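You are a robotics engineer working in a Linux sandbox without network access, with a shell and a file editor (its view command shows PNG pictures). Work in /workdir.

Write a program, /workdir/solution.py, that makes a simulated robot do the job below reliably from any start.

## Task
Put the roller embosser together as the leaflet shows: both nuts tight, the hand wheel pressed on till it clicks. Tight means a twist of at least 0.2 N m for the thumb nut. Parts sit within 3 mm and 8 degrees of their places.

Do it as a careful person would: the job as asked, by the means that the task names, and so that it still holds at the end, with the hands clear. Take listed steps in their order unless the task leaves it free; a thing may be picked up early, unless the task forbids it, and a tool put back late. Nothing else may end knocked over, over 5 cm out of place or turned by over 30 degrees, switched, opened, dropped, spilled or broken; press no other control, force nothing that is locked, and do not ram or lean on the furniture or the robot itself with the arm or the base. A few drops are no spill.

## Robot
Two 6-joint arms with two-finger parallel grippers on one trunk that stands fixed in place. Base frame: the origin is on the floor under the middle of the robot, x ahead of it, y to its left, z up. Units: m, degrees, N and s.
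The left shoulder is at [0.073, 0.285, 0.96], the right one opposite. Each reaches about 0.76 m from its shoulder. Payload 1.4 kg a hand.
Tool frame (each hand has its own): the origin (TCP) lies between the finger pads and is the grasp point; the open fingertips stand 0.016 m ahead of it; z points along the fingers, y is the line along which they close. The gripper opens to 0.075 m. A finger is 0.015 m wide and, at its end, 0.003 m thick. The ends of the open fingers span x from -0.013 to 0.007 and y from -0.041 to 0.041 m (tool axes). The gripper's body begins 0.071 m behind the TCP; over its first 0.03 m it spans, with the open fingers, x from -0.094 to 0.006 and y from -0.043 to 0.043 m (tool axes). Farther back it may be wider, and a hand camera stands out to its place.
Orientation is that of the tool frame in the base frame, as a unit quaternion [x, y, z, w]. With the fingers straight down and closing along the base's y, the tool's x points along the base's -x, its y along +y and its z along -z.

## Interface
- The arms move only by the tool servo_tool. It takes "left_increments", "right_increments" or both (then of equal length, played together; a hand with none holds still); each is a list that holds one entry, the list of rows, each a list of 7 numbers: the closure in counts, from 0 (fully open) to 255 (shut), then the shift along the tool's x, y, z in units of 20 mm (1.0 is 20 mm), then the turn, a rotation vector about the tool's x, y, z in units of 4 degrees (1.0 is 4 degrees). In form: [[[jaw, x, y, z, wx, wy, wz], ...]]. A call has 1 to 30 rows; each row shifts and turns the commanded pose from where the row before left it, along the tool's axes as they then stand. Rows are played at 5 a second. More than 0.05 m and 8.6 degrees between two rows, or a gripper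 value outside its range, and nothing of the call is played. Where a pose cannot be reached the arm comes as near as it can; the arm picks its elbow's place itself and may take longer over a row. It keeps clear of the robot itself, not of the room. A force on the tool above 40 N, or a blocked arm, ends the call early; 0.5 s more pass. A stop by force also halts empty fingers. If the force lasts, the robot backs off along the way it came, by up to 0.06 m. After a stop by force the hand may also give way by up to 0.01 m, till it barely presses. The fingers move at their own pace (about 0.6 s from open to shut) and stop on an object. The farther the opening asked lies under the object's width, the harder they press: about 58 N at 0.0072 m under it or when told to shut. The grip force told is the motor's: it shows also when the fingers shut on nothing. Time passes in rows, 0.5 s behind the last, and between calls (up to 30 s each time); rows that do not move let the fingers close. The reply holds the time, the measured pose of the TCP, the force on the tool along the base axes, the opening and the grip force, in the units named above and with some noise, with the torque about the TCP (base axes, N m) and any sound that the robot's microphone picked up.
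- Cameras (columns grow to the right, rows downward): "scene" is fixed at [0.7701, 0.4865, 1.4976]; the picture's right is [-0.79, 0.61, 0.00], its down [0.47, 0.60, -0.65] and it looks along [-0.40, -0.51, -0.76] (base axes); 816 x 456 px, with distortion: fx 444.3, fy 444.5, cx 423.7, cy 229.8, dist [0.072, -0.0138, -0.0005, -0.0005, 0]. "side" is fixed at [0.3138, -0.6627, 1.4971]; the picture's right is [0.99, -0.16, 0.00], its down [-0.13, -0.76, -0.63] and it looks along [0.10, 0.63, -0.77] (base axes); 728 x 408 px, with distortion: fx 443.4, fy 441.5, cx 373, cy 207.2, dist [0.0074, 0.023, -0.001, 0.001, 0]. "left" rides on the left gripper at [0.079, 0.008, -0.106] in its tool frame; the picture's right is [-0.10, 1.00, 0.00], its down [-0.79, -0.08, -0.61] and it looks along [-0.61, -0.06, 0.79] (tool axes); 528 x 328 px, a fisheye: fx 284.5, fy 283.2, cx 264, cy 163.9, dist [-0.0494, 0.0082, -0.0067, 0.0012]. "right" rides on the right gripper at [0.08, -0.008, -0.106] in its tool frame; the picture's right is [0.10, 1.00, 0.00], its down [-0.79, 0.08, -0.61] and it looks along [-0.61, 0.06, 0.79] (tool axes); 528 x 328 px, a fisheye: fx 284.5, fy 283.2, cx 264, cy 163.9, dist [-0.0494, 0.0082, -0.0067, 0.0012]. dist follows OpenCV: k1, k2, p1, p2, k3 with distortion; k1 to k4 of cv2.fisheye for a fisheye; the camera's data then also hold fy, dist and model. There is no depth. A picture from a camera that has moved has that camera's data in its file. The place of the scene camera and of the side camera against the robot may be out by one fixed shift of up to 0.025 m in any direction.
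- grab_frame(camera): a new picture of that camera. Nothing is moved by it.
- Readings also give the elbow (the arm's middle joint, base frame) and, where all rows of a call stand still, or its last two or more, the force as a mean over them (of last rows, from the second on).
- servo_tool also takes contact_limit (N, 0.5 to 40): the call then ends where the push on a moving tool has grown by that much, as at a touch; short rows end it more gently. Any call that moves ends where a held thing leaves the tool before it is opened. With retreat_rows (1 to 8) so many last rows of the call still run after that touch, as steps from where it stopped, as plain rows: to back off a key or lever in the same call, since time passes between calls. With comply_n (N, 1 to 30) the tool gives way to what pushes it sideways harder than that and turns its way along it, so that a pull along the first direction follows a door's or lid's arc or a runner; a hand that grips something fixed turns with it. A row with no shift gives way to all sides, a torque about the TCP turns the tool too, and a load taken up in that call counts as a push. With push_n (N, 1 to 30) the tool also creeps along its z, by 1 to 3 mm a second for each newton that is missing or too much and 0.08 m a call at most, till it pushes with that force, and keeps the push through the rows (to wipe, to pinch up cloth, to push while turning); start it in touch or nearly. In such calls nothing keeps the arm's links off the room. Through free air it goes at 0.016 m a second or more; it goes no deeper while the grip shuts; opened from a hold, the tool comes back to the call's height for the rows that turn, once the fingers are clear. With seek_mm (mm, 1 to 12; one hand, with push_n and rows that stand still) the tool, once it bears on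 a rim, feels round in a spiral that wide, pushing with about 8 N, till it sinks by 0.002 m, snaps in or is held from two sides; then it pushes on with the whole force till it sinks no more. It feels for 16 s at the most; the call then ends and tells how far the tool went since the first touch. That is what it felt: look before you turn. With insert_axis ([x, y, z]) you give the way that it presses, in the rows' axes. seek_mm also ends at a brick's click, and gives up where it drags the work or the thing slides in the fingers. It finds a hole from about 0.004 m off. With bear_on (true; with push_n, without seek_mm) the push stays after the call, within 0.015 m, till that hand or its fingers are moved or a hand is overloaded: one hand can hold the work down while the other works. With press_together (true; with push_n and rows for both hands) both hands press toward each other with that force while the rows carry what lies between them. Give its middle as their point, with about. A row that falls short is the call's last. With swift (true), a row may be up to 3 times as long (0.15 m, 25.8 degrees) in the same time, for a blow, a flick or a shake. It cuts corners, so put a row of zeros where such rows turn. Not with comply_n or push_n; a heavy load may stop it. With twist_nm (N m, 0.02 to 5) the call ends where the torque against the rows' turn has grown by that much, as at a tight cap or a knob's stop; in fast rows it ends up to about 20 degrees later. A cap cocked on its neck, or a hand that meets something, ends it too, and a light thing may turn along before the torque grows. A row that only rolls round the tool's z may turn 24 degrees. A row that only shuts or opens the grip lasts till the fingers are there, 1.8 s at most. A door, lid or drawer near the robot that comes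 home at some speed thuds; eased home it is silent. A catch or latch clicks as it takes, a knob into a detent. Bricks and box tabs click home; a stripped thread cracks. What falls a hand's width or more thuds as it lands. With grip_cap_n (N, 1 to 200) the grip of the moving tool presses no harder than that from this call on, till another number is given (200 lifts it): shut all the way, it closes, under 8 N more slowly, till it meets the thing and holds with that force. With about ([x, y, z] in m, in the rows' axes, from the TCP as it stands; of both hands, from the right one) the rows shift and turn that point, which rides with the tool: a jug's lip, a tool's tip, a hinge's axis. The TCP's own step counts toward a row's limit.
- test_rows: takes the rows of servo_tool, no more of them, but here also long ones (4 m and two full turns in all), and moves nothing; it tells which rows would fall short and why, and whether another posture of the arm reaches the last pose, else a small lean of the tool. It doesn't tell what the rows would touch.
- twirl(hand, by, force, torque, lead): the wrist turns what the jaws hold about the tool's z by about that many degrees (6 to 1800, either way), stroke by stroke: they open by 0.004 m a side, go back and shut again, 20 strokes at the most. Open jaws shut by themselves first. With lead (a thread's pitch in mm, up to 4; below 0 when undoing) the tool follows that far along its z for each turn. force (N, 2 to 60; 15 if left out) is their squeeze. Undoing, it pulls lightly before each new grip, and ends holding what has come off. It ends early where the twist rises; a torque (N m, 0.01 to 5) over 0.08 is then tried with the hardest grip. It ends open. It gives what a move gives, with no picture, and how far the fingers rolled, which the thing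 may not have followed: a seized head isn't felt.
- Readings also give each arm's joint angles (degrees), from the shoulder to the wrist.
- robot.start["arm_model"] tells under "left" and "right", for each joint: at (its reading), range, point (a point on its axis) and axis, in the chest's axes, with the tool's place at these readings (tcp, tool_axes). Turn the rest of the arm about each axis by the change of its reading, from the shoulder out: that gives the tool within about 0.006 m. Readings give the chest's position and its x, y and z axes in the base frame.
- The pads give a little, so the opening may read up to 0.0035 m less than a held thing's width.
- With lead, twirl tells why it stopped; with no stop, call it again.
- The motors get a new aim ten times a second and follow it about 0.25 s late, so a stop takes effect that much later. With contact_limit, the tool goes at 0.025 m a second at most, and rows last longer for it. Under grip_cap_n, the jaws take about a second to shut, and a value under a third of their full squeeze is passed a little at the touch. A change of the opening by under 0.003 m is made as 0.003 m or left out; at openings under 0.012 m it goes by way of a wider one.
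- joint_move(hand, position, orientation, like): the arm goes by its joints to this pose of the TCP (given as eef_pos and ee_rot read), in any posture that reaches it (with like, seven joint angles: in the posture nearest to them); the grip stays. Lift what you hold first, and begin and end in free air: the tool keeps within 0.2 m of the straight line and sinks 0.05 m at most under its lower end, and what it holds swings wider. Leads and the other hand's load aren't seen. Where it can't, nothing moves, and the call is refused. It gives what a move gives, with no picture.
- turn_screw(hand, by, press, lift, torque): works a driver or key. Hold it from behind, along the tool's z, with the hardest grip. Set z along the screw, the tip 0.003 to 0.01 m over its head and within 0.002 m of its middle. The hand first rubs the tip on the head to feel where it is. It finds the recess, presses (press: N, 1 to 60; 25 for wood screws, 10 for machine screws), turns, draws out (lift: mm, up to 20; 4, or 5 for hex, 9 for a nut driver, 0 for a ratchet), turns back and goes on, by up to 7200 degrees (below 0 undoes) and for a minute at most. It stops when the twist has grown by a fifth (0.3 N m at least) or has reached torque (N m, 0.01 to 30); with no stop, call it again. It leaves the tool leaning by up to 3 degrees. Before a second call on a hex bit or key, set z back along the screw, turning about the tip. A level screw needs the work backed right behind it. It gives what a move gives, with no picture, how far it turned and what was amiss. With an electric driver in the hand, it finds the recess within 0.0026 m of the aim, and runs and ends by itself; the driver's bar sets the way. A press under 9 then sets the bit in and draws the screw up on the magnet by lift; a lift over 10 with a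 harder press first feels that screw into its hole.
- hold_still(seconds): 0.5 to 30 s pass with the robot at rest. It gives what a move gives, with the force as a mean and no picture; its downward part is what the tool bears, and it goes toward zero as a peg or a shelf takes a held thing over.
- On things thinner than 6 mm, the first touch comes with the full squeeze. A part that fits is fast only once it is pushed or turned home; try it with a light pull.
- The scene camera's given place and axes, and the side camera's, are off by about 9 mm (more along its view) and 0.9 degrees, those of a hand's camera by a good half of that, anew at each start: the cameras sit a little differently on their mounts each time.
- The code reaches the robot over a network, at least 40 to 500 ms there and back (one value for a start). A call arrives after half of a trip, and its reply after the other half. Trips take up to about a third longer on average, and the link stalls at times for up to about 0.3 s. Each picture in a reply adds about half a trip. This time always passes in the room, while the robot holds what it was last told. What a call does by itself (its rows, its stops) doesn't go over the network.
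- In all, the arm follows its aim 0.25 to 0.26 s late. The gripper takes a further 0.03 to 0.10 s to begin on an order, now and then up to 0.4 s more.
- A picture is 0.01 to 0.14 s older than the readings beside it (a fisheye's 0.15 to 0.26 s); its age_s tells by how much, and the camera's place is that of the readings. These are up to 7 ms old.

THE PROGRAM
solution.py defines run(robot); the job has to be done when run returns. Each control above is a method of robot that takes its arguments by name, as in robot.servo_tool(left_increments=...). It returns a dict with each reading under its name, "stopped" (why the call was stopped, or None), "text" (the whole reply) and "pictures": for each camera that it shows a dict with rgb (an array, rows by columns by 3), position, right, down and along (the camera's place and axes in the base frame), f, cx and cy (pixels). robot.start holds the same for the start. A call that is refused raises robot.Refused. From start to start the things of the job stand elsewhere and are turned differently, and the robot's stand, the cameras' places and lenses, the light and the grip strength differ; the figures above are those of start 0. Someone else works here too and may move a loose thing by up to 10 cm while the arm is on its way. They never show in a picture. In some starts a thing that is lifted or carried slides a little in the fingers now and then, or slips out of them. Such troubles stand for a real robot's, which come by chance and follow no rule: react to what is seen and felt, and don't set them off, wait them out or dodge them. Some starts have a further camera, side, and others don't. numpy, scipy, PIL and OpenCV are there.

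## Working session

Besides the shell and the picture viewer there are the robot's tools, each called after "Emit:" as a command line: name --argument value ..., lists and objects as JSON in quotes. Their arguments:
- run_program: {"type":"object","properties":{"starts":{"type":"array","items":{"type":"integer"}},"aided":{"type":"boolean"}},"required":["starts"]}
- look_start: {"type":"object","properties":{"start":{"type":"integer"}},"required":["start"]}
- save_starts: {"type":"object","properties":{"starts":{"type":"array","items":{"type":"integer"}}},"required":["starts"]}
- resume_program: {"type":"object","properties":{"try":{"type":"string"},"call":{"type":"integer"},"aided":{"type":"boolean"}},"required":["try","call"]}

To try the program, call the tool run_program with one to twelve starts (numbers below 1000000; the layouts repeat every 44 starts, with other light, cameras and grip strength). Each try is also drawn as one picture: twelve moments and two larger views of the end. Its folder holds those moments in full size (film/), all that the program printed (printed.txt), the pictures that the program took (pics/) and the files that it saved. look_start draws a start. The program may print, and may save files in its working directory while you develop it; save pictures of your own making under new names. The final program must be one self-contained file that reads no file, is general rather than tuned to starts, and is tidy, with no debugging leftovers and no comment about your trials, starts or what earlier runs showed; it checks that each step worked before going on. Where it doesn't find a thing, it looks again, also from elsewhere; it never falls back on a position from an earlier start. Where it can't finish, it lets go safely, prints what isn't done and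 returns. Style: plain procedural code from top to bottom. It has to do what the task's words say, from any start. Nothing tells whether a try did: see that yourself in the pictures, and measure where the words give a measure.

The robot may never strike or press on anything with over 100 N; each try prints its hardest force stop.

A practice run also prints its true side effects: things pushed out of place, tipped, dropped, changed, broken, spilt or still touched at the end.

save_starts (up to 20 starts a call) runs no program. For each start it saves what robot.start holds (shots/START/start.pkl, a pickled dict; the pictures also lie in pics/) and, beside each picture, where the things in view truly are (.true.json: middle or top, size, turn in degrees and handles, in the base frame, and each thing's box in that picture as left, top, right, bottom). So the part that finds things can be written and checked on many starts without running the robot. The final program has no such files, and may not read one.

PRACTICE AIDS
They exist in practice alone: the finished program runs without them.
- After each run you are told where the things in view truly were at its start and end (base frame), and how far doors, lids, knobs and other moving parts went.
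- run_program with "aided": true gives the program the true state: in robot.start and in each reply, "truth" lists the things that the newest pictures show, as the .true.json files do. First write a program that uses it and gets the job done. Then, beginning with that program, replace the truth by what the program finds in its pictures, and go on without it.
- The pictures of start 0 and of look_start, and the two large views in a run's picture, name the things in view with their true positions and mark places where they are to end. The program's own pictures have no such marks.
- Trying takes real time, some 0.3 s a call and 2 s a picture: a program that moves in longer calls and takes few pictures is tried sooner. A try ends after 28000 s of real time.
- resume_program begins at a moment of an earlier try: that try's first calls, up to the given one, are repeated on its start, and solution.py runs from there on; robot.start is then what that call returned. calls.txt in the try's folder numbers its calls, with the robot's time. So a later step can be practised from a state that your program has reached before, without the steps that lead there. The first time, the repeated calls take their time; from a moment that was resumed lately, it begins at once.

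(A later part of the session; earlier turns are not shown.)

```bash
cd /workdir; cat src/g_detect.py src/h_robot.py
```

```text
# ---------------------------------------------------------------- finding the parts

# Mean and scatter of log(red / green), log(blue / green) and log(brightness), with the table top as white.
COLOURS = {"frame": ((0.62, 0.16, -0.05), (0.22, 0.09, 0.45)), "bridge": ((0.56, 0.15, 0.0), (0.2, 0.09, 0.4)),
           "pad": ((1.45, -0.15, -0.3), (0.33, 0.15, 0.7)), "half": ((0.16, -0.92, -0.3), (0.15, 0.3, 0.9)),
           "flower": ((0.19, -1.05, -0.1), (0.13, 0.32, 0.5)), "wheel": ((-1.3, -0.02, -0.6), (0.33, 0.12, 0.6)),
           "rubber": ((0.03, 0.0, -2.05), (0.14, 0.14, 0.45)), "double": ((0.02, -0.1, -0.5), (0.12, 0.14, 0.65)),
           "nut": ((-0.06, 0.09, 0.1), (0.08, 0.11, 0.5)), "feed": ((-0.04, 0.04, 0.3), (0.06, 0.07, 0.3)),
           "mat": ((-0.36, -0.16, -0.92), (0.09, 0.08, 0.32)), "wood": ((0.11, -0.3, -0.15), (0.07, 0.13, 0.3))}
# The ways a part can lie, each with the turn about the vertical after which it looks the same.
UPRIGHT, ON_SIDE, ON_END = np.eye(4), turn(Y, 90), turn(X, 90)
LIES = {"half": [(UPRIGHT, 180), (turn(X, 180), 180), (ON_SIDE, 360), (ON_END, 360)],
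        "double": [(UPRIGHT, 180), (ON_SIDE, 180), (ON_END, 180)], "pad": [(UPRIGHT, 180), (ON_SIDE, 180), (ON_END, 180)],
        "nut": [(UPRIGHT, 1), (ON_END, 180)], "wheel": [(UPRIGHT, 180), (ON_SIDE, 1)],
        "frame": [(UPRIGHT, 360)], "rubber": [(UPRIGHT, 360)], "flower": [(UPRIGHT, 180)],
        "bridge": [(UPRIGHT, 180)], "feed": [(UPRIGHT, 180)]}
# The share of its edges that the pictures have to bear out for a part to count as found.
LEAST_SUPPORT = {"frame": 0.27, "bridge": 0.36, "rubber": 0.23, "flower": 0.22, "feed": 0.36, "wheel": 0.33,
                 "pad": 0.33, "half": 0.33, "double": 0.38, "nut": 0.52}
STUB = np.outer(np.arange(96, 110), X) * MM
GRID = np.stack(np.meshgrid(np.arange(-204, 261, 4), np.arange(-580, 561, 4), [0], indexing="ij"), -1)[:, :, 0] * MM


def beyond_mat(cell, points):
    """How far outside the mat's edge the points lie, along the mat's x and y."""
    return np.abs(apply(inverse(cell["mat"]["pose"]), points)[..., :2]) - MAT_HALF * MM


def ground_height(cell, points):
    return cell["mat"]["pose"][2, 3] - MAT_THICKNESS * MM * (beyond_mat(cell, points).max(-1) > 0)


def resting(cell, kind, where):
    """The pose moved up or down till the part's lowest corners are on the ground."""
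    corners = apply(where, SHAPES[kind]["corners"])
    lowest = corners[:, 2].min()
    return shift(z=ground_height(cell, corners[corners[:, 2] < lowest + 1.5 * MM].mean(0)) - lowest) @ where


def bell(features, mean, scatter):
    return np.exp(-0.5 * np.square((features - np.float32(mean)) / np.float32(scatter)) @ np.ones(3, np.float32)) / np.float32(np.prod(scatter))


def colour_features(view):
    logs = np.log(balanced(view) + 0.04)
    features = np.dstack([logs[..., 0] - logs[..., 1], logs[..., 2] - logs[..., 1], logs.max(2)])
    features[view["rgb"].max(2) > 245, 1] *= 1.5
    return features


def study_colours(cell, view, sought=None):
    """Adds to a view its colour features, how likely each pixel is bare ground, and which pixels nothing known covers."""
    features = colour_features(view)
    rows, columns = features.shape[:2]
    coarse = np.stack(np.meshgrid(np.arange(0.5, columns, 2), np.arange(0.5, rows, 2)), -1)
    view["rays"] = sight_lines(view["lens"], coarse)
    ground = on_plane(view["camera"], view["rays"], cell["mat"]["pose"][2, 3])
    outside = cv2.resize(beyond_mat(cell, ground).max(1).reshape(coarse.shape[:2]), (columns, rows))
    table, small = np.zeros(3, np.float32), features[::4, ::4]
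    for scatter in ((0.08, 0.08, 0.35), (0.04, 0.05, 0.15)):
        weights = (bell(small, table, scatter) * (outside[::4, ::4] > 0))[:, :, None] + np.float32(1e-3)
        table = cv2.GaussianBlur(small * weights, (0, 0), 6) / cv2.GaussianBlur(weights, (0, 0), 6)[:, :, None]
    view["features"] = features.astype(np.float16)
    view["ground"] = ((outside > -3 * MM) * bell(features, cv2.resize(table, (columns, rows)), (0.035, 0.045, 0.11))
                      + (outside < 3 * MM) * bell(features, *COLOURS["mat"])
                      + np.where(np.abs(outside + 3 * MM) < 8 * MM, 1, 0.03) * bell(features, *COLOURS["wood"])).astype(np.float32)
    view["open"] = np.ones(coarse.shape[:2], np.float32)
    cover(view, gripper_shape(view["opening"])["pieces"][:7], view["camera"] @ inverse(view["arm"]["mount"]), 0.2)
    for thing in [cell["rests"], STAND] + cell["things"]:
        if thing is not sought:
            cover(view, thing["shape"]["pieces"], thing["pose"], thing["shape"]["radius"])


def cover(view, pieces, where, radius):
    """Marks the pixels that show these convex pieces."""
    camera = inverse(where) @ view["camera"]
    rays = view["rays"] @ camera[:3, :3].T
    near = np.flatnonzero(np.linalg.norm(np.cross(rays, camera[:3, 3]), axis=1) < radius + 2 * MM)
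    view["open"].flat[near[blocked(pieces, camera[:3, 3] + rays[near], camera[:3, 3], 1.5 * MM)]] = 0


def evidence(view, kind):
    """For each pixel, from -1 (surely not the colour of this kind of part) to 1 (surely so)."""
    own = bell(view["features"].astype(np.float32), *COLOURS[kind])
    return cv2.morphologyEx((own - view["ground"] - 1) / (own + view["ground"] + 1), cv2.MORPH_OPEN, np.ones((3, 3)))


def openness(view, pixels):
    return sample(view["open"], pixels / 2 - 0.25) * in_picture(view, pixels)


def from_above(cell, views, images, height):
    """What the images show on the grid, at a height over the ground, and how well each place is seen."""
    points = apply(cell["mat"]["pose"], GRID.reshape(-1, 3))
    points[:, 2] = ground_height(cell, points) + height
    total, weights = 0, 1e-9
    for view, image in zip(views, images):
        local = apply(inverse(view["camera"]), points)
        pixels = project(view["lens"], local)
        weight = openness(view, pixels) * (0.3 / np.linalg.norm(local, axis=1)) ** 5
        total, weights = total + weight * sample(image, pixels), weights + weight
    return ((total - 0.02) / (weights + 0.02)).reshape(GRID.shape[:2]).astype(np.float32), weights.reshape(GRID.shape[:2])


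def orientations(kind):
    step = 15 if SHAPES[kind]["radius"] < 0.04 else 4
    return [turn(Z, yaw) @ lie for lie, period in LIES[kind] for yaw in range(0, period, step)]


def likely_places(cell, views, images, kind, count):
    """Places where a patch has the part's colour and outline from above, each with the orientations that suit it."""
    shape, turns = SHAPES[kind], orientations(kind)
    above = from_above(cell, views, images, {"double": 20, "wheel": 24, "rubber": 18, "flower": 18}.get(kind, 10) * MM)[0]
    if kind not in ("frame", "bridge"):
        length = 19 if shape["radius"] < 0.04 else 45
        above -= np.maximum(*[cv2.morphologyEx(above, cv2.MORPH_OPEN, np.ones(size)) for size in ((1, length), (length, 1))]) + 1
    half, scores = int(shape["radius"] / (4 * MM)) + 3, []
    skin = shape["skin"][np.abs(shape["skin"][:, 0]) < (0.05 if kind in ROLLERS else 1)]
    for where in turns:
        inside = np.zeros((2 * half + 1, 2 * half + 1), np.float32)
        inside[tuple((half + apply(where, skin)[:, :2] / (4 * MM)).round().astype(int).T)] = 1
        around = cv2.dilate(inside, np.ones((5, 5))) - inside
        scores.append(cv2.filter2D(above, -1, inside / inside.sum() - 0.4 * around / around.sum()).astype(np.float16))
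    scores = np.array(scores)
    best, places = scores.max(0).astype(float), []
    best[(GRID[..., 0] > 0.172) & (GRID[..., 1] > -0.36) & (GRID[..., 1] < 0.12 + 0.12 * (shape["radius"] < 0.04))] = -9
    best[GRID[..., 0] < -0.19] = -9
    while len(places) < count and best.max() > -0.45:
        row, column = np.unravel_index(best.argmax(), best.shape)
        local = scores[:, row, column]
        suited = local > local.max() - (0.16 if shape["radius"] > 0.04 else 9)
        turned = pose(cell["mat"]["pose"][:3, :3])
        places.append((apply(cell["mat"]["pose"], GRID[row, column]), [turned @ where for where, keep in zip(turns, suited) if keep]))
        best[np.linalg.norm(GRID - GRID[row, column], axis=2) < max(0.022, 0.4 * shape["radius"])] = -9
    return places


def best_views(views, place, count):
    """The numbers of the views that show a place best."""
    marks = []
    for view in views:
        local = apply(inverse(view["camera"]), place + 0.015 * np.array([X + Z, Z - X, Y + Z, Z - Y, Z]))
        marks.append(openness(view, project(view["lens"], local)).mean() ** 2 / np.linalg.norm(local[-1]) ** 2)
    return [k for k in np.argsort(marks)[::-1][:count] if marks[k] > 0.2 * max(marks)]


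def rate_pose(view, field, image, kind, where, moves):
    """How well edges and colour bear out a part at this pose plus each of the moves, and how much of it is in view."""
    shape, in_camera = SHAPES[kind], inverse(view["camera"]) @ where
    eye, moves = inverse(in_camera)[:3, 3], moves @ view["camera"][:3, :3]
    edges = drawn_edges(view, in_camera, *outline(shape, eye), shape["step"])
    if edges["length"].sum() < 30:
        return np.zeros(len(moves)), np.zeros(len(moves)), 0.0
    edges = thinned(edges, 48 if shape["radius"] < 0.04 else 120)
    weights = openness(view, edges["pixels"]) / len(edges["pixels"])
    lines = agreement(field, edges["pixels"] + np.einsum("nij,mj->mni", edges["drift"], moves), edges["normals"]) @ weights
    facing = (shape["normals"] * unit(eye - shape["skin"])).sum(1).clip(0)
    if kind in ROLLERS:
        facing *= np.abs(shape["skin"][:, 0]) < 0.049
    chosen = np.searchsorted(np.cumsum(facing), spaced(0, facing.sum(), facing.sum() / 40))
    pixels, slope = project(view["lens"], apply(in_camera, shape["skin"][chosen]), True)
    colour = sample(image, pixels + np.einsum("nij,mj->mni", slope, moves)) @ openness(view, pixels) / len(pixels)
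    return lines, colour, weights.sum()


def leaning(cell, kind, place, turns):
    """The orientations, and those that the part takes where it hangs over the edge of the mat."""
    beyond = beyond_mat(cell, place)
    if abs(beyond.max()) > 0.024 or SHAPES[kind]["radius"] > 0.04:
        return turns
    outward = cell["mat"]["pose"][:3, beyond.argmax()]
    axis = np.cross(Z, outward * np.sign(outward @ (place - cell["mat"]["pose"][:3, 3])))
    return turns + [turn(axis, tilt) @ where for tilt in (20, 31, 43) for where in turns if abs(where[2, 1]) < 0.5]


def settle(cell, views, thing, others, reaches=(3, 3, 2)):
    """Fits a part that lies on the ground; a part that comes out nearly level is fitted again as level."""
    kind = thing["kind"]
    raised, tilted = kind in ("bridge", "feed"), kind == "bridge" or np.abs(thing["pose"][2, :3]).max() < np.cos(np.radians(1))
    for _ in range(2):
        thing["spread"] = spread_of((4 * MM, 4 * MM, (5 if raised else 0.8) * MM), (6, 6, 8) if tilted else (0.3, 0.3, 8))
        adjust(views, [thing], reaches, others)
        axis = np.abs(thing["pose"][2, :3]).argmax()
        up = thing["pose"][:3, axis] * np.sign(thing["pose"][2, axis])
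        if kind != "bridge" and angle_between(up, Z) < 7:
            thing["pose"], tilted = nudged(thing["pose"], np.r_[0, 0, 0, np.cross(up, Z)]), False
        if _ == 0 and not raised:
            thing["pose"] = resting(cell, kind, thing["pose"])


def merit(thing):
    """The length of a fitted thing's edges that is borne out, less what chance would give."""
    return thing["seen"] * (thing["support"] - 0.24)


def bareness(views, points):
    """How much the views show of bare ground where these points are and just beside them."""
    total = 0.0
    for view in views:
        pixels = project(view["lens"], apply(inverse(view["camera"]), points))
        bare = cv2.erode(view["ground"] / (view["ground"] + 20), np.ones((3, 3)))
        total += (sample(bare, pixels) - 0.5) @ openness(view, pixels)
    return total


def with_groove(view, found, before):
    """The pose of a half bearing, turned over if need be: the wall of its groove shows dark red, its back doesn't."""
    eye = unit((inverse(found) @ view["camera"])[:3, 3])
    if abs(eye[0]) > 0.7:
        return found
    if abs(eye[2]) < 0.5 or abs(eye[1]) < 0.25 * abs(eye[2]):
        return found if found[:3, 2] @ before[:3, 2] > 0 else found @ turn(X, 180)
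    facing = found if eye[2] > 0 else found @ turn(X, 180)
    top = np.array([[(x, y, 7) for x in range(-7, 8, 2)] for y in np.r_[-8.3, 8.3, -4.2:4.3:1.2]]) * MM
    pixels = project(view["lens"], apply(inverse(view["camera"]) @ facing, top.reshape(-1, 3))).reshape(len(top), -1, 2)
    logs = np.log(sample(cv2.GaussianBlur(view["rgb"], (0, 0), 0.5).astype(np.float32), pixels) + 6)
    redness = np.median(logs[..., 0] - logs[..., 1], axis=1)
    return facing if (redness[2:-1] + redness[3:]).max() - redness[:2].sum() > 0.36 else facing @ turn(X, 180)


def fit_at(cell, views, images, kind, place, turns, others, reach=0.008):
    """The part near a place that suits the views best, with its mark, or None."""
    chosen = best_views(views, place, 3)
    if not chosen:
        return None
    views, images = [views[k] for k in chosen], [images[k] for k in chosen]
    nearness = min(np.linalg.norm(view["camera"][:3, 3] - place) for view in views)
    fields = [line_field(view, 1.6 if nearness > 0.22 else 2.2) for view in views]
    colour_weight = 0.08 if kind == "double" else 0.25
    heights = {"bridge": (0, 4, 8, 12), "feed": (0, 8)}.get(kind, (0,))
    moves = np.stack(np.meshgrid(*[np.arange(-reach, reach + 1e-6, 2 * MM)] * 2, np.array(heights) * MM), -1).reshape(-1, 3)

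    def rate(where, steps):
        lines, colour, seen = zip(*[rate_pose(*shown, kind, where, steps) for shown in zip(views, fields, images)])
        return sum(lines) / (sum(seen) + 0.1), sum(colour) / (sum(seen) + 0.1)

    guesses, fitted = [], []
    for where in leaning(cell, kind, place, turns):
        where = resting(cell, kind, shift(*place) @ where)
        lines, colour = rate(where, moves)
        marks = lines + colour_weight * colour
        guesses.append((marks.max(), shift(*moves[marks.argmax()]) @ where))
    for _, where in sorted(guesses, key=lambda guess: -guess[0])[:5]:
        thing = make_thing(kind, where, spread_of((3 * MM, 3 * MM, 4 * MM), (9, 5, 2)))
        if kind in ROLLERS + ("bridge",):
            thing["spread"] = spread_of((3 * MM, 3 * MM, 4 * MM), (10, 5, 2) if kind == "bridge" else (0.1, 0.3, 2), where[:3, :3])
            search_thing(views, thing, others)
        settle(cell, views, thing, others)
        thing["colour"] = rate(thing["pose"], np.zeros((1, 3)))[1][0]
        fitted.append(thing)
    best = max(fitted, key=lambda thing: merit(thing) / fitted[0]["seen"] + colour_weight * thing["colour"])
    if kind == "half":
        over = make_thing(kind, best["pose"] @ turn(X, 180))
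        settle(cell, views, over, others)
        best = dict(max(best, over, key=merit), colour=best["colour"])
    if kind == "rubber" and bareness(views, apply(best["pose"], STUB)) > bareness(views, apply(best["pose"], -STUB)):
        best["pose"] = best["pose"] @ turn(Z, 180)
        settle(cell, views, best, others)
    return best


def overlap(a, b):
    """Whether two parts would be in each other's place."""
    return (distance_to(b["shape"]["pieces"], apply(inverse(b["pose"]) @ a["pose"], a["shape"]["skin"])) < 0).mean() > 0.04


# ---------------------------------------------------------------- moving the arms

class Trouble(Exception):
    """A step can't be done; the message says why."""


class Slip(Exception):
    """The held part has left the fingers."""


def take_in(cell, reply):
    """Notes the readings of a reply. Returns whether the call ran to its end."""
    cell["reply"] = reply
    cell["clicked"] |= any(sound in reply["text"] for sound in ("snap", "click"))
    for arm in cell["arms"]:
        hand = arm["hand"]
        arm["read"] = pose(Rotation.from_quat(reply[hand + "_ee_rot"]).as_matrix(), reply[hand + "_eef_pos"])
        arm["opening"] = reply[hand + "_grip_width"]
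        if arm["held"]:
            arm["held"]["pose"] = tool_now(arm) @ arm["in hand"]
    return not reply.get("stopped")


def tool_now(arm):
    """Where the tool truly is: by the arm's error, and by what the newest picture showed beyond that."""
    return nudged(true_tool(arm, arm["read"]), arm["beyond"])


def reading_for(arm, tool):
    return tool_at(arm, read_joints(arm, nudged(tool, -arm["beyond"])))


def rows_through(arm, readings):
    steps = [inverse(a) @ b for a, b in zip([arm["aim"]] + readings, readings)]
    jaw = float(np.clip(255 * (1 - arm["asked"] / 0.075), 0, 255))
    return [[jaw] + (step[:3, 3] / 0.02).tolist() + (np.degrees(spin_of(step)) / 4).tolist() for step in steps]


def grips(arm, width):
    """Whether the shut fingers have something of this width between them."""
    return max(width - 4.2 * MM, 0.7 * MM) < arm["opening"] < width + 2 * MM


def play(cell, paths, **options):
    """Commands arms through lists of poses, given as they are to read. Returns whether it ran to the end."""
    limits = (0.7, 25) if options.get("swift") else (0.24, 8.4)
    paths = [(arm, [step for a, b in zip([arm["aim"]] + readings, readings) for step in line(a, b, *limits)]) for arm, readings in paths]
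    count = max(len(readings) for _, readings in paths)
    paths = [(arm, list(readings) + [readings[-1]] * (count - len(readings))) for arm, readings in paths]
    for first in range(0, count, 30):
        rows = {arm["hand"] + "_increments": [rows_through(arm, readings[first:first + 30])] for arm, readings in paths}
        finished = take_in(cell, cell["robot"].servo_tool(**rows, **options))
        for arm, readings in paths:
            arm["aim"] = readings[first:first + 30][-1] if finished else arm["read"]
            if arm["held"] and ("left the tool" in str(cell["reply"]["stopped"]) or not grips(arm, arm["width"])):
                arm["held"] = None
                raise Slip()
        if not finished:
            return False
    return True


def line(start, end, speed=0.1, degrees=6):
    """Poses a row apart on the straight way, at about that speed (m/s) and with at most so many degrees a row."""
    distance, angle = apart(start, end)
    count = int(max(distance / (0.2 * speed), angle / degrees)) + 1
    return [nudged(start, gap(start, end) * (k + 1) / count) for k in range(count)]


def set_opening(cell, arm, opening):
    """Opens or shuts the fingers, and waits till they are there or press on something."""
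    arm["asked"] = opening
    for _ in range(3):
        play(cell, [(arm, [arm["aim"]])])
        if abs(arm["opening"] - opening) < 3.5 * MM or arm["opening"] > opening and cell["reply"][arm["hand"] + "_finger_force"] > 20:
            return


def take_view(cell, arm):
    reply = cell["robot"].grab_frame(camera=arm["hand"])
    return make_view(arm, reply["pictures"][arm["hand"]], arm["opening"])


def make_cell(robot):
    """The robot with its arms, the parts of the kit as far as they are known, and the fixed surroundings."""
    arms = [{"hand": hand, "held": None, "beyond": np.zeros(6), "shunned": []} for hand in ("left", "right")]
    cell = {"robot": robot, "arms": arms, "things": [], "grasps": {}, "clicked": False}
    take_in(cell, robot.start)
    for arm in arms:
        swing_axis = robot.start["arm_model"][arm["hand"]]["point"][0]
        arm["shoulder"] = np.array([swing_axis[0], swing_axis[1], 0]) + robot.start["chest position"][2] * Z
        arm["error"], arm["error weights"] = usual_error(arm), first_error_weights(arm)
        arm["given mount"] = arm["mount"] = inverse(arm["read"]) @ given_pose(robot.start["pictures"][arm["hand"]])
        arm["aim"], arm["asked"] = arm["read"], arm["opening"]
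    cell["blank view"] = {"rgb": robot.start["pictures"]["left"]["rgb"], "lens": robot.start["pictures"]["left"]}
    return cell


def through_joints(arm, waypoints):
    """Poses a row apart while the joints go through these sets of readings, slowly at both ends."""
    waypoints = np.vstack([joints_at(arm, arm["aim"]), waypoints])
    places = np.linspace(0, len(waypoints) - 1, 4 * len(waypoints) + 5)
    fine = np.transpose([np.interp(places, np.arange(len(waypoints)), joint) for joint in waypoints.T])
    tools = tool_at(arm, fine)
    rows = np.cumsum([0] + [max(distance / 0.044, angle / 7.6, 1e-6) for distance, angle in map(apart, tools[:-1], tools[1:])])
    paces = np.ones(int(rows[-1] + 2.2))
    paces[0] = paces[-1] = 0.4
    marks = np.cumsum(paces) / paces.sum() * rows[-1]
    return list(tool_at(arm, np.transpose([np.interp(marks, rows, joint) for joint in fine.T])))


def needed_lift(cell, arm, tool):
    """By how much the tool has to be raised for it, and what it holds, to pass safely over everything near it."""
    points = gripper_shape(arm["asked"])["points"][::3]
    if arm["held"]:
        points = np.vstack([points, apply(arm["in hand"], arm["held"]["shape"]["points"][::8])])
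    points = apply(tool, points)
    on_mat = apply(inverse(cell["mat"]["pose"]), points)
    floor = np.full(len(points), 0.035 if cell["things"] else 0.125)
    before_leaflet = (on_mat[:, 1] > -0.40) & (on_mat[:, 1] < 0.17)
    floor = np.maximum(floor, before_leaflet * np.minimum(2 * (on_mat[:, 0] - 0.158), 0.28))
    floor = np.maximum(floor, (points[:, 0] < 0.172) * (0.88 - cell["mat"]["pose"][2, 3]))
    for thing in cell["things"]:
        if thing is not arm["held"]:
            corners = thing["shape"]["corners"]
            local = apply(inverse(thing["pose"]), points * (1, 1, 0) + thing["pose"][2, 3] * Z)
            near = np.linalg.norm(local - np.clip(local, corners.min(0), corners.max(0)), axis=1) < 0.035
            floor = np.maximum(floor, near * (apply(thing["pose"], corners)[:, 2].max() - cell["mat"]["pose"][2, 3] + 0.014))
    return max((floor - on_mat[:, 2]).max(), 0.0)


def way_to(cell, arm, tool):
    """Poses a row apart: up as far as needed, over whatever lies between, and down to the tool pose."""
    start, end = joints_at(arm, tool_now(arm)), joints_at(arm, tool)
    tools = tool_at(arm, np.linspace(start, end, int(np.degrees(np.abs(end - start).max()) / 3.5) + 3))
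    lifts = np.array([needed_lift(cell, arm, one) for one in tools])
    steps = np.abs(np.subtract.outer(np.arange(len(lifts)), np.arange(len(lifts))))
    lifts = (lifts - 0.012 * np.maximum(steps - 1, 0)).max(1)
    raised = [shift(z=lift) @ tools[0] for lift in np.arange(0.015, lifts[0], 0.015)]
    raised += [shift(z=lift) @ one for lift, one in zip(lifts, tools)]
    raised += [shift(z=lift) @ tool for lift in np.arange(0, lifts[-1] + 1e-6, 0.015)[::-1]]
    return through_joints(arm, within_limits(arm, np.array(raised)))


def within_limits(arm, tools):
    """The joint readings for these poses; a pose beyond the wrist's range is tipped about the fingertips."""
    highest = JOINT_HIGH[3] - max(joint_errors(arm["error"], np.radians([0, 30, 70, 80, 0, 0]))[3], 0) + np.radians(1)
    for _ in range(6):
        joints = read_joints(arm, tools)
        tips = np.maximum(joints[:, 3] - highest, 0) + np.maximum(JOINT_LOW[2] - np.radians(2) - joints[:, 2], 0) / 2
        tools = np.array([nudged(one, np.r_[0, 0, 0, 0.6 * tip * np.sin(swing), -0.6 * tip * np.cos(swing), 0], apply(one, 0.016 * Z))
                          for one, tip, swing in zip(tools, np.minimum(tips, 0.3), joints[:, 0])])
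    return np.clip(read_joints(arm, tools), JOINT_LOW - np.radians(3), JOINT_HIGH + np.radians(3))


def cut_short(arm):
    """Whether the arm is farther from its aim than it trails in free air; the robot drops what it can't reach."""
    distance, angle = apart(arm["aim"], arm["read"])
    return distance > 0.014 or angle > 2.2


def travel(cell, arm, tool, rest=1):
    """Takes the tool to a pose over whatever lies between. Returns whether it got there."""
    for _ in range(3):
        if cut_short(arm):
            arm["aim"] = arm["read"]
        readings = way_to(cell, arm, tool)
        arm["beyond"] = np.zeros(6)
        if play(cell, [(arm, readings + readings[-1:] * rest)]) and not cut_short(arm):
            return True
    arm["shunned"].append(tool)
    return False


def park_joints(arm):
    return np.radians([20 * np.sign(arm["shoulder"][1]), 0, 95, 76, 0, 0])


def park(cell, arm):
    tool = true_tool(arm, tool_at(arm, park_joints(arm)))
    if apart(tool_now(arm), tool)[0] > 0.02:
        travel(cell, arm, tool, 0)


def other_arm(cell, arm):
    return cell["arms"][arm is cell["arms"][0]]


def viewpoint(cell, arm, spot, distance, aside=0, tilt=-10):
    """A tool pose from which the hand's camera sees the spot above the fingers, and what that pose costs."""
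    ray = arm["mount"][:3, :3] @ unit(np.array([0, -0.3, 1]))
    headings, tilts = [grid.ravel() for grid in np.meshgrid(np.arange(-90, 91, 15), np.arange(-10, 51, 5))]
    rotations = Rotation.from_euler("ZY", np.c_[headings + heading(spot - arm["shoulder"]), -tilts], degrees=True).as_matrix() @ DOWN
    tools = np.array([pose(rotation, spot - rotation @ (arm["mount"][:3, 3] + distance * ray)) for rotation in rotations])
    costs = np.abs(tilts - tilt) + 0.4 * np.abs(headings - aside) + 30 * np.maximum(2 - joint_room(arm, tools), 0)
    costs += 3000 * np.maximum(0.16 - np.hypot(*(tools[:, :2, 3] - arm["shoulder"][:2]).T), 0)
    eyes = tools[:, :3, :3] @ arm["mount"][:3, 3] + tools[:, :3, 3]
    costs += 60 * blocked(STAND["shape"]["pieces"], eyes, spot - 0.05 * X)
    best = np.argsort(costs)[:12]
    lifts = np.array([needed_lift(cell, arm, tools[k]) for k in best])
    choice = np.argmin(costs[best] + 500 * lifts)
    return shift(z=lifts[choice]) @ tools[best[choice]], costs[best[choice]]
```

```bash
cd /workdir; cat src/j_survey.py; cat src/p_build.py src/o_wheel.py src/n_check.py
```

```text
# ---------------------------------------------------------------- surveying the table

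NEARLY_SHUT = 0.014
SURVEY_SPOTS = {"left": [(-50, 270), (140, 330), (80, 60), (-110, 60)],
                "right": [(-110, -80), (60, -170), (-70, -270), (150, -400), (20, -440), (-120, -430)]}


def first_views(cell):
    """The pictures of the start and one from each arm's resting place. They tell how the cameras sit and where the mat is."""
    views = [make_view(arm, cell["robot"].start["pictures"][arm["hand"]], arm["opening"]) for arm in cell["arms"]]
    ways = []
    for arm in cell["arms"]:
        arm["asked"] = NEARLY_SHUT
        way = through_joints(arm, park_joints(arm))
        ways.append((arm, way + way[-1:]))
    play(cell, ways)
    return views + [take_view(cell, arm) for arm in cell["arms"]]


def view_of(cell, arm, spot, distance, aside=0):
    park(cell, other_arm(cell, arm))
    if not arm["held"]:
        arm["asked"] = NEARLY_SHUT
    travel(cell, arm, viewpoint(cell, arm, spot, distance, aside)[0])
    return take_view(cell, arm)


def tour(cell, arm, aside=0):
    return [view_of(cell, arm, apply(cell["mat"]["pose"], (x * MM, y * MM, 0)), 0.29, aside) for x, y in SURVEY_SPOTS[arm["hand"]]]


def best_viewer(cell, spot):
    return min((arm for arm in cell["arms"] if not arm["held"]), key=lambda arm: np.linalg.norm(spot - arm["shoulder"]))


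def fit_camera(view, things, others, reaches, enough):
    """Fits a view's camera and copies of the things in it, searching more widely unless they match well enough. Returns the copies."""
    start, best = view["camera"], None
    for width in (1, 2.5):
        view["camera"], copies = start, [dict(thing) for thing in things]
        search_camera(view, copies, copies + others, spread_of(2 * MM * width, 0.5 * width))
        adjust([view], copies, reaches, copies + others, CAMERA_SPREAD * width ** 1.5)
        match = sum(thing["seen"] * thing["support"] for thing in copies) / sum(thing["seen"] for thing in copies)
        if not best or match > best[0] + 0.1:
            best = match, view["camera"], copies
        if match > enough:
            break
    view["match"], view["camera"], copies = best
    return copies


def align(cell, view, doubted=None):
    """Fits a view's camera to the mat and to the parts that lie where they are known to."""
    known = [thing for thing in cell["things"] if thing is not doubted and not (thing["seat"] and doubted is cell["frame"])
             and np.linalg.norm(thing["pose"][:3, 3] - view["camera"][:3, 3]) < 0.25 + thing["shape"]["radius"]]
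    fit_camera(view, [dict(thing, spread=spread_of(0.7 * MM, 0.5)) for thing in [cell["mat"]] + known], [], (3, 3, 2), 0.5)
    view["arm"]["beyond"] = gap(true_tool(view["arm"], view["read"]), view["camera"] @ inverse(view["arm"]["mount"]))


def prepare(cell, view):
    align(cell, view)
    study_colours(cell, view)
    return view


def missing(cell, kind):
    return COUNTS[kind] - sum(thing["kind"] == kind for thing in cell["things"])


def accept(cell, views, thing):
    """Adds a part to those known, if it is borne out and in no other's place."""
    if not thing or thing["seen"] < 60 or thing["support"] < LEAST_SUPPORT[thing["kind"]] or thing["colour"] < -0.55:
        return False
    if any(overlap(thing, other) for other in cell["things"]):
        return False
    if thing["kind"] in ("flower", "wheel") and thing["pose"][:3, 0] @ cell["mat"]["pose"][:3, 1] > 0:
        thing["pose"] = thing["pose"] @ turn(Z, 180)
    cell["things"].append(thing)
    for view in views:
        cover(view, thing["shape"]["pieces"], thing["pose"], thing["shape"]["radius"])
    return True


def find_parts(cell, views, kind, closer_looks=0):
    """Finds the missing parts of a kind in the views, taking so many closer views of places that are in doubt."""
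    images = [evidence(view, kind) for view in views]
    for place, turns in likely_places(cell, views, images, kind, 2 * missing(cell, kind) + 3):
        taken = any(distance_to(thing["shape"]["pieces"], apply(inverse(thing["pose"]), place + 0.01 * Z)[None])[0] < 0.006 for thing in cell["things"])
        if missing(cell, kind) and not taken:
            if closer_looks:
                distance = 0.19 if SHAPES[kind]["radius"] < 0.04 else 0.25
                views.append(prepare(cell, view_of(cell, best_viewer(cell, place), place, distance, 30)))
                images.append(evidence(views[-1], kind))
                closer_looks -= 1
            accept(cell, views, fit_at(cell, views, images, kind, place, turns, cell["things"], 0.02 if kind == "double" else 0.008))


def fit_together(cell, views):
    """Fits the mat, the parts, the cameras and the arms' errors to each other."""
    mat, things = cell["mat"], cell["things"]
    mat["spread"] = spread_of(4 * MM, (0.001, 0.001, 2))
    for thing in things:
        level = np.abs(thing["pose"][2, :3]).max() > np.cos(np.radians(0.5)) and thing["kind"] != "bridge"
        thing["spread"] = spread_of(4 * MM, (0.1, 0.1, 4) if level else 4)
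    for arm in cell["arms"]:
        arm["error"] = usual_error(arm)
    adjust(views, [mat] + things, (4, 4, 3, 2, 2, 2), things, CAMERA_SPREAD, cell["arms"])
    cell["ground"], cell["rests"] = make_thing("ground", mat["pose"]), make_thing("rests", mat["pose"])
    cell["leaflet"] = make_thing("leaflet", mat["pose"] @ LEAFLET_ON_MAT)


def study_views(cell, views):
    for arm in cell["arms"]:
        find_white(arm, [view for view in views if view["arm"] is arm])
    cell["mat"] = find_mat(views)
    align_with_mat(views, cell["mat"], cell["arms"])
    fit_together(cell, views)
    for view in views:
        study_colours(cell, view)
    for kind in COUNTS:
        find_parts(cell, views, kind)
        if kind in ("frame", "feed"):
            for view in views:
                search_camera(view, [cell["mat"]] + cell["things"], cell["things"], spread_of(4 * MM, 1.2))
            fit_together(cell, views)
    fit_together(cell, views)
    for arm in cell["arms"]:
        arm["error weights"] = 0.5 * (arm["fit weights"] + arm["error weights"])


def survey(cell):
    """Finds the mat and the parts, and learns by how much each arm's readings are out."""
    views = first_views(cell)
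    for arm in cell["arms"]:
        own = [view for view in views if view["arm"] is arm]
        find_mount(arm, own)
        find_white(arm, own)
    cell["mat"] = find_mat(views)
    if not cell["mat"]:
        raise Trouble("the mat with the kit was not found")
    for arm in cell["arms"]:
        views += tour(cell, arm)
    study_views(cell, views)
    for kind in COUNTS:
        if missing(cell, kind):
            find_parts(cell, views, kind, 3)
    if missing(cell, "frame"):
        search(cell, "frame")
    if missing(cell, "frame"):
        raise Trouble("the frame was not found")
    cell["frame"] = next(thing for thing in cell["things"] if thing["kind"] == "frame")


def loose_parts(cell):
    return [thing for thing in cell["things"] if thing["kind"] != "frame" and not thing["seat"]]


def forget(cell, thing):
    cell["things"] = [other for other in cell["things"] if other is not thing]


def find_again(cell, views, kind):
    """Finds the missing parts of a kind in the views, and first those that the views show to have been moved."""
    moved = []
    for thing in loose_parts(cell):
        guess = make_thing(thing["kind"], thing["pose"], spread_of(MM, 1))
        nearest = sorted(views, key=lambda view: apart(view["camera"], thing["pose"])[0])[:3]
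        adjust(nearest, [guess], (3, 2, 2), [other for other in cell["things"] if other is not thing])
        if guess["seen"] > 150 and guess["support"] < 0.8 * LEAST_SUPPORT[thing["kind"]]:
            forget(cell, thing)
            moved.append(thing["kind"])
    for view in views:
        study_colours(cell, view)
    for one in COUNTS:
        if one == kind or one in moved:
            find_parts(cell, views, one)


def search(cell, kind, near=None):
    """Looks for a missing part: round the place where it was, then over the whole table, each time from other sides."""
    for aside in (0, 40, -40):
        views = []
        if near is not None:
            views += [prepare(cell, view_of(cell, best_viewer(cell, near), near + offset * Y, 0.3, aside)) for offset in (0.04, -0.04)]
            find_again(cell, views, kind)
        if missing(cell, kind):
            views += [prepare(cell, view) for arm in cell["arms"] if not arm["held"] for view in tour(cell, arm, aside)]
            find_again(cell, views, kind)
        if missing(cell, kind):
            find_parts(cell, views, kind, 4)
        if not missing(cell, kind):
            return


# ---------------------------------------------------------------- the assembly, step by step

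def candidates(cell, kind):
    """The parts of a kind that may go in next: one that is stuck on its way in, or else the loose ones."""
    things = [thing for thing in cell["things"] if thing["kind"] == kind]
    return [thing for thing in things if thing["seat"] and "stuck" in thing["seat"]] or [thing for thing in things if not thing["seat"]]


def next_move(cell, place):
    """The next move that brings a part nearer to this place. Where there is none, looks again and makes room."""
    for attempt in range(5):
        if not candidates(cell, place["kind"]):
            search(cell, place["kind"])
        things = candidates(cell, place["kind"])
        if not things:
            raise Trouble("no " + place["name"] + " was found")
        plan = plan_move(cell, things, cell["frame"]["pose"] @ place["pose"])
        if plan:
            return plan
        (make_room if attempt % 2 else look_for)(cell, things[0])
    raise Trouble("the " + place["name"] + " can't be taken where it lies")


def make_move(cell, plan, place):
    """Takes the part, and lays it down anew or puts it in. Returns whether it may now be in its place."""
    arm, thing = plan["arm"], plan["thing"]
    try:
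        if not pick_up(cell, plan):
            return bool(thing["seat"])
        if plan["final"] and put_in(cell, plan, place["pose"]):
            return True
        set_down(cell, arm, arm["way back"] if plan["final"] else plan["release"])
    except Slip:
        let_go(cell, arm, plan["opening"], 0.02 * Z)
        if np.linalg.norm((thing["pose"] - cell["frame"]["pose"] @ place["pose"])[:2, 3]) < 0.03:
            return True
        look_for(cell, thing)
        return False
    if plan["final"]:
        find_frame(cell)
        bring_frame(cell)
    return False


def make_tight(cell, nut, place):
    """Screws a nut down till it is tight and seen to be down. Returns False if it has come off its stud."""
    nut["turns"] = 0.0
    for _ in range(4):
        arm, tight = screw_down(cell, nut)
        if sits(cell, arm, nut, place) and tight:
            return True
        if not any(thing is nut for thing in cell["things"]):
            return False
        nut["seat"] = place
    raise Trouble("a thumb nut did not get tight")


def fit_part(cell, place):
    """Brings a part to its place in the frame and makes it fast there, beginning anew after a mishap."""
    kind, cell["clicked"] = place["kind"], False
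    for arm in cell["arms"]:
        arm["shunned"] = []
    for _ in range(16):
        plan = next_move(cell, place)
        if make_move(cell, plan, place) and sits(cell, plan["arm"], plan["thing"], place, {"nut": NUT_TRAVEL, "wheel": MM}.get(kind, 0.0)):
            if kind == "wheel" and not any(press_wheel(cell, attempt) for attempt in range(6)):
                raise Trouble("the hand wheel did not click home")
            if kind != "nut" or make_tight(cell, plan["thing"], place):
                return
    raise Trouble("the " + place["name"] + " did not go in")


def run(robot):
    cell, done = make_cell(robot), 0
    try:
        survey(cell)
        bring_frame(cell)
        for place in SEATS:
            fit_part(cell, place)
            done += 1
    except (Trouble, robot.Refused) as trouble:
        print("Stopped:", trouble)
        print("Not done:", ", ".join(place["name"] for place in SEATS[done:]))
    for arm in cell["arms"]:
        if arm["held"]:
            set_down(cell, arm, arm["way back"])
        park(cell, arm)


# ---------------------------------------------------------------- pressing the hand wheel home

CLAMP_OPEN = 0.066
CLAMP_BACK = shift(z=-0.022)


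def clamp_poses():
    """Tool poses in the frame that have one fingertip behind the post and the other on the face of the hand wheel."""
    found = []
    for tilt, y, z in ((24, 34, 37), (31, 31.5, 42), (40, 29, 43)):
        along = -spin(np.radians(-tilt) * X) @ Z
        found.append(pose(np.transpose([np.cross(-X, along), -X, along]), np.array([92.5, y, z]) * MM - 0.016 * along))
    return np.array(found)


def clamp_costs(cell, where):
    """For each arm and clamping pose, what it costs with the frame at that pose."""
    tools = where @ clamp_poses()
    crowded = [needed_rise(tool @ CLAMP_BACK, CLAMP_OPEN, [STAND], Z, 4 * MM) > 0 for tool in tools]
    return reach_costs(cell, tools) + np.where(crowded, np.inf, 0)


def press_wheel(cell, attempt):
    """Squeezes the hand wheel onto its stub, against the post, in another way at each attempt. Returns whether it has clicked home."""
    costs = clamp_costs(cell, cell["frame"]["pose"])
    if not np.isfinite(costs.min()):
        raise Trouble("the hand wheel can't be reached for pressing")
    side, choice = np.unravel_index(np.argsort(costs, None)[attempt % (costs < costs.min() + 25).sum()], costs.shape)
    arm, clamp = cell["arms"][side], shift(y=-0.4 * attempt * MM) @ clamp_poses()[choice]
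    park(cell, other_arm(cell, arm))
    arm["asked"] = CLAMP_OPEN
    travel(cell, arm, cell["frame"]["pose"] @ shift(z=0.06) @ clamp @ CLAMP_BACK)
    look_at_frame(cell, arm)
    tool = cell["frame"]["pose"] @ clamp
    settle_at(cell, arm, shift(z=0.05) @ tool @ CLAMP_BACK, 1.5 * MM, 2)
    settle_at(cell, arm, tool @ CLAMP_BACK, 1.5 * MM, 2)
    advance(cell, arm, tool, 0.04)
    settle_at(cell, arm, tool, 1.5 * MM, 2)
    set_opening(cell, arm, 0.0)
    if not cell["clicked"]:
        rocking = [nudged(arm["aim"], np.r_[np.zeros(3), np.radians(degrees) * Z], apply(arm["aim"], 0.012 * Z)) for degrees in (2, 4, 0, -2, -4, 0)]
        play(cell, [(arm, rocking)])
    let_go(cell, arm, CLAMP_OPEN, tool[:3, :3] @ CLAMP_BACK[:3, 3])
    return cell["clicked"]


# ---------------------------------------------------------------- checking that a part sits

# In the frame, brass mirrors the pink round it.
COLOURS_IN_FRAME = dict(COLOURS, half=((0.6, -1.1, -0.6), (0.3, 0.3, 0.6)))


def side_view(cell, arm, thing, earlier):
    """A slanting view of a part in the frame, from a new side that shows well how far in it is."""
    way, choices = cell["frame"]["pose"][:3, :3] @ guide_axes(thing["kind"])[:, 2], []
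    for aside in range(-90, 91, 30):
        for tilt in (10, 30):
            tool, cost = viewpoint(cell, arm, thing["pose"][:3, 3], 0.16 + thing["shape"]["radius"], aside, tilt)
            view = dict(cell["blank view"], arm=arm, camera=tool @ arm["mount"], opening=arm["opening"])
            edges = edges_of(view, thing, *visible_outline(view, thing, cell["things"]))
            shown = edges["length"] @ np.abs(edges["slope"] @ (way @ view["camera"][:3, :3])) * MM
            repeats = sum(apart(view["camera"], other["camera"])[1] < 25 for other in earlier)
            choices.append((np.log(shown + 1) - 0.01 * cost - 0.002 * apart(tool_now(arm), tool)[1] - 2 * repeats, tool))
    travel(cell, arm, max(choices, key=lambda choice: choice[0])[1])
    return look_at_frame(cell, arm)


def stuck_poses(kind, place, least):
    """Poses in the frame in which a part may have stuck on its way in: level or, if it is long, with one end up."""
    rises = np.arange(least + 4.5 * MM, entry_rise(kind, place) + 4 * MM, 2.5 * MM)
    found = [shift(*rise * guide_axes(kind)[:, 2]) @ place for rise in rises]
    if SHAPES[kind]["radius"] > 0.04:
        span = 2 * (FEED_X if kind == "feed" else SLOT_X) * MM
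        found += [shift(z=rise / 2) @ place @ turn(Y, side * np.degrees(rise / span)) for rise in rises[1:] for side in (-1, 1)]
    return found


def colour_share(views, thing, others):
    """The share of a part's visible surface that has its own colour rather than that of the frame or the mat."""
    shares = [[0.0]]
    for view in views:
        points = apply(thing["pose"], thing["shape"]["skin"])
        pixels = project(view["lens"], apply(inverse(view["camera"]), points))
        facing = (thing["shape"]["normals"] @ thing["pose"][:3, :3].T * unit(view["camera"][:3, 3] - points)).sum(1) > 0.3
        shown = facing & in_picture(view, pixels) & ~hidden(view, points + 0.5 * MM * unit(view["camera"][:3, 3] - points), others + [thing])
        features = sample(colour_features(view), pixels)[shown]
        rivals = 0.3 + bell(features, *COLOURS["mat"]) + bell(features, *COLOURS["frame"])
        shares.append(bell(features, *COLOURS_IN_FRAME[thing["kind"]]) > rivals)
    return np.concatenate(shares).mean()


def fit_in_frame(cell, views, thing, poses):
    """The part's best fit close to one of these poses in the frame, marked with whether the views bear it out."""
    kind, others = thing["kind"], [other for other in cell["things"] if other is not thing]
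    spread = spread_of((2 * MM if kind in ROLLERS else 0.6 * MM, 0.6 * MM, 0.5 * MM), 0.8, cell["frame"]["pose"][:3, :3])
    guesses = [make_thing(kind, cell["frame"]["pose"] @ where, spread) for where in poses]
    for guess in guesses:
        adjust(views, [guess], (3, 2, 2), others)
    best = max(guesses, key=lambda guess: guess["support"])
    best["there"] = best["support"] > 0.18 and colour_share(views, best, others) > 0.5 if kind in SLIDERS else best["support"] > 0.26
    return best


def sits(cell, arm, thing, place, rise=0.0):
    """Whether a part is in the frame, that far before its place. If it isn't, notes where it is stuck, or looks for it."""
    kind, views = thing["kind"], []
    thing["seat"], thing["pose"] = place, cell["frame"]["pose"] @ place["pose"]
    for _ in range(3):
        views.append(side_view(cell, arm, thing, views))
        seated = fit_in_frame(cell, views, thing, [shift(*(rise + more) * guide_axes(kind)[:, 2]) @ place["pose"] for more in (0, 1.3 * MM)])
        stuck = fit_in_frame(cell, views, thing, stuck_poses(kind, place["pose"], rise))
        if seated["there"] and seated["support"] > stuck["support"] - 0.02:
            return True
    if stuck["there"]:
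        thing["seat"], thing["pose"] = {"pose": inverse(cell["frame"]["pose"]) @ stuck["pose"], "stuck": True}, stuck["pose"]
    else:
        look_for(cell, thing)
    return False
```

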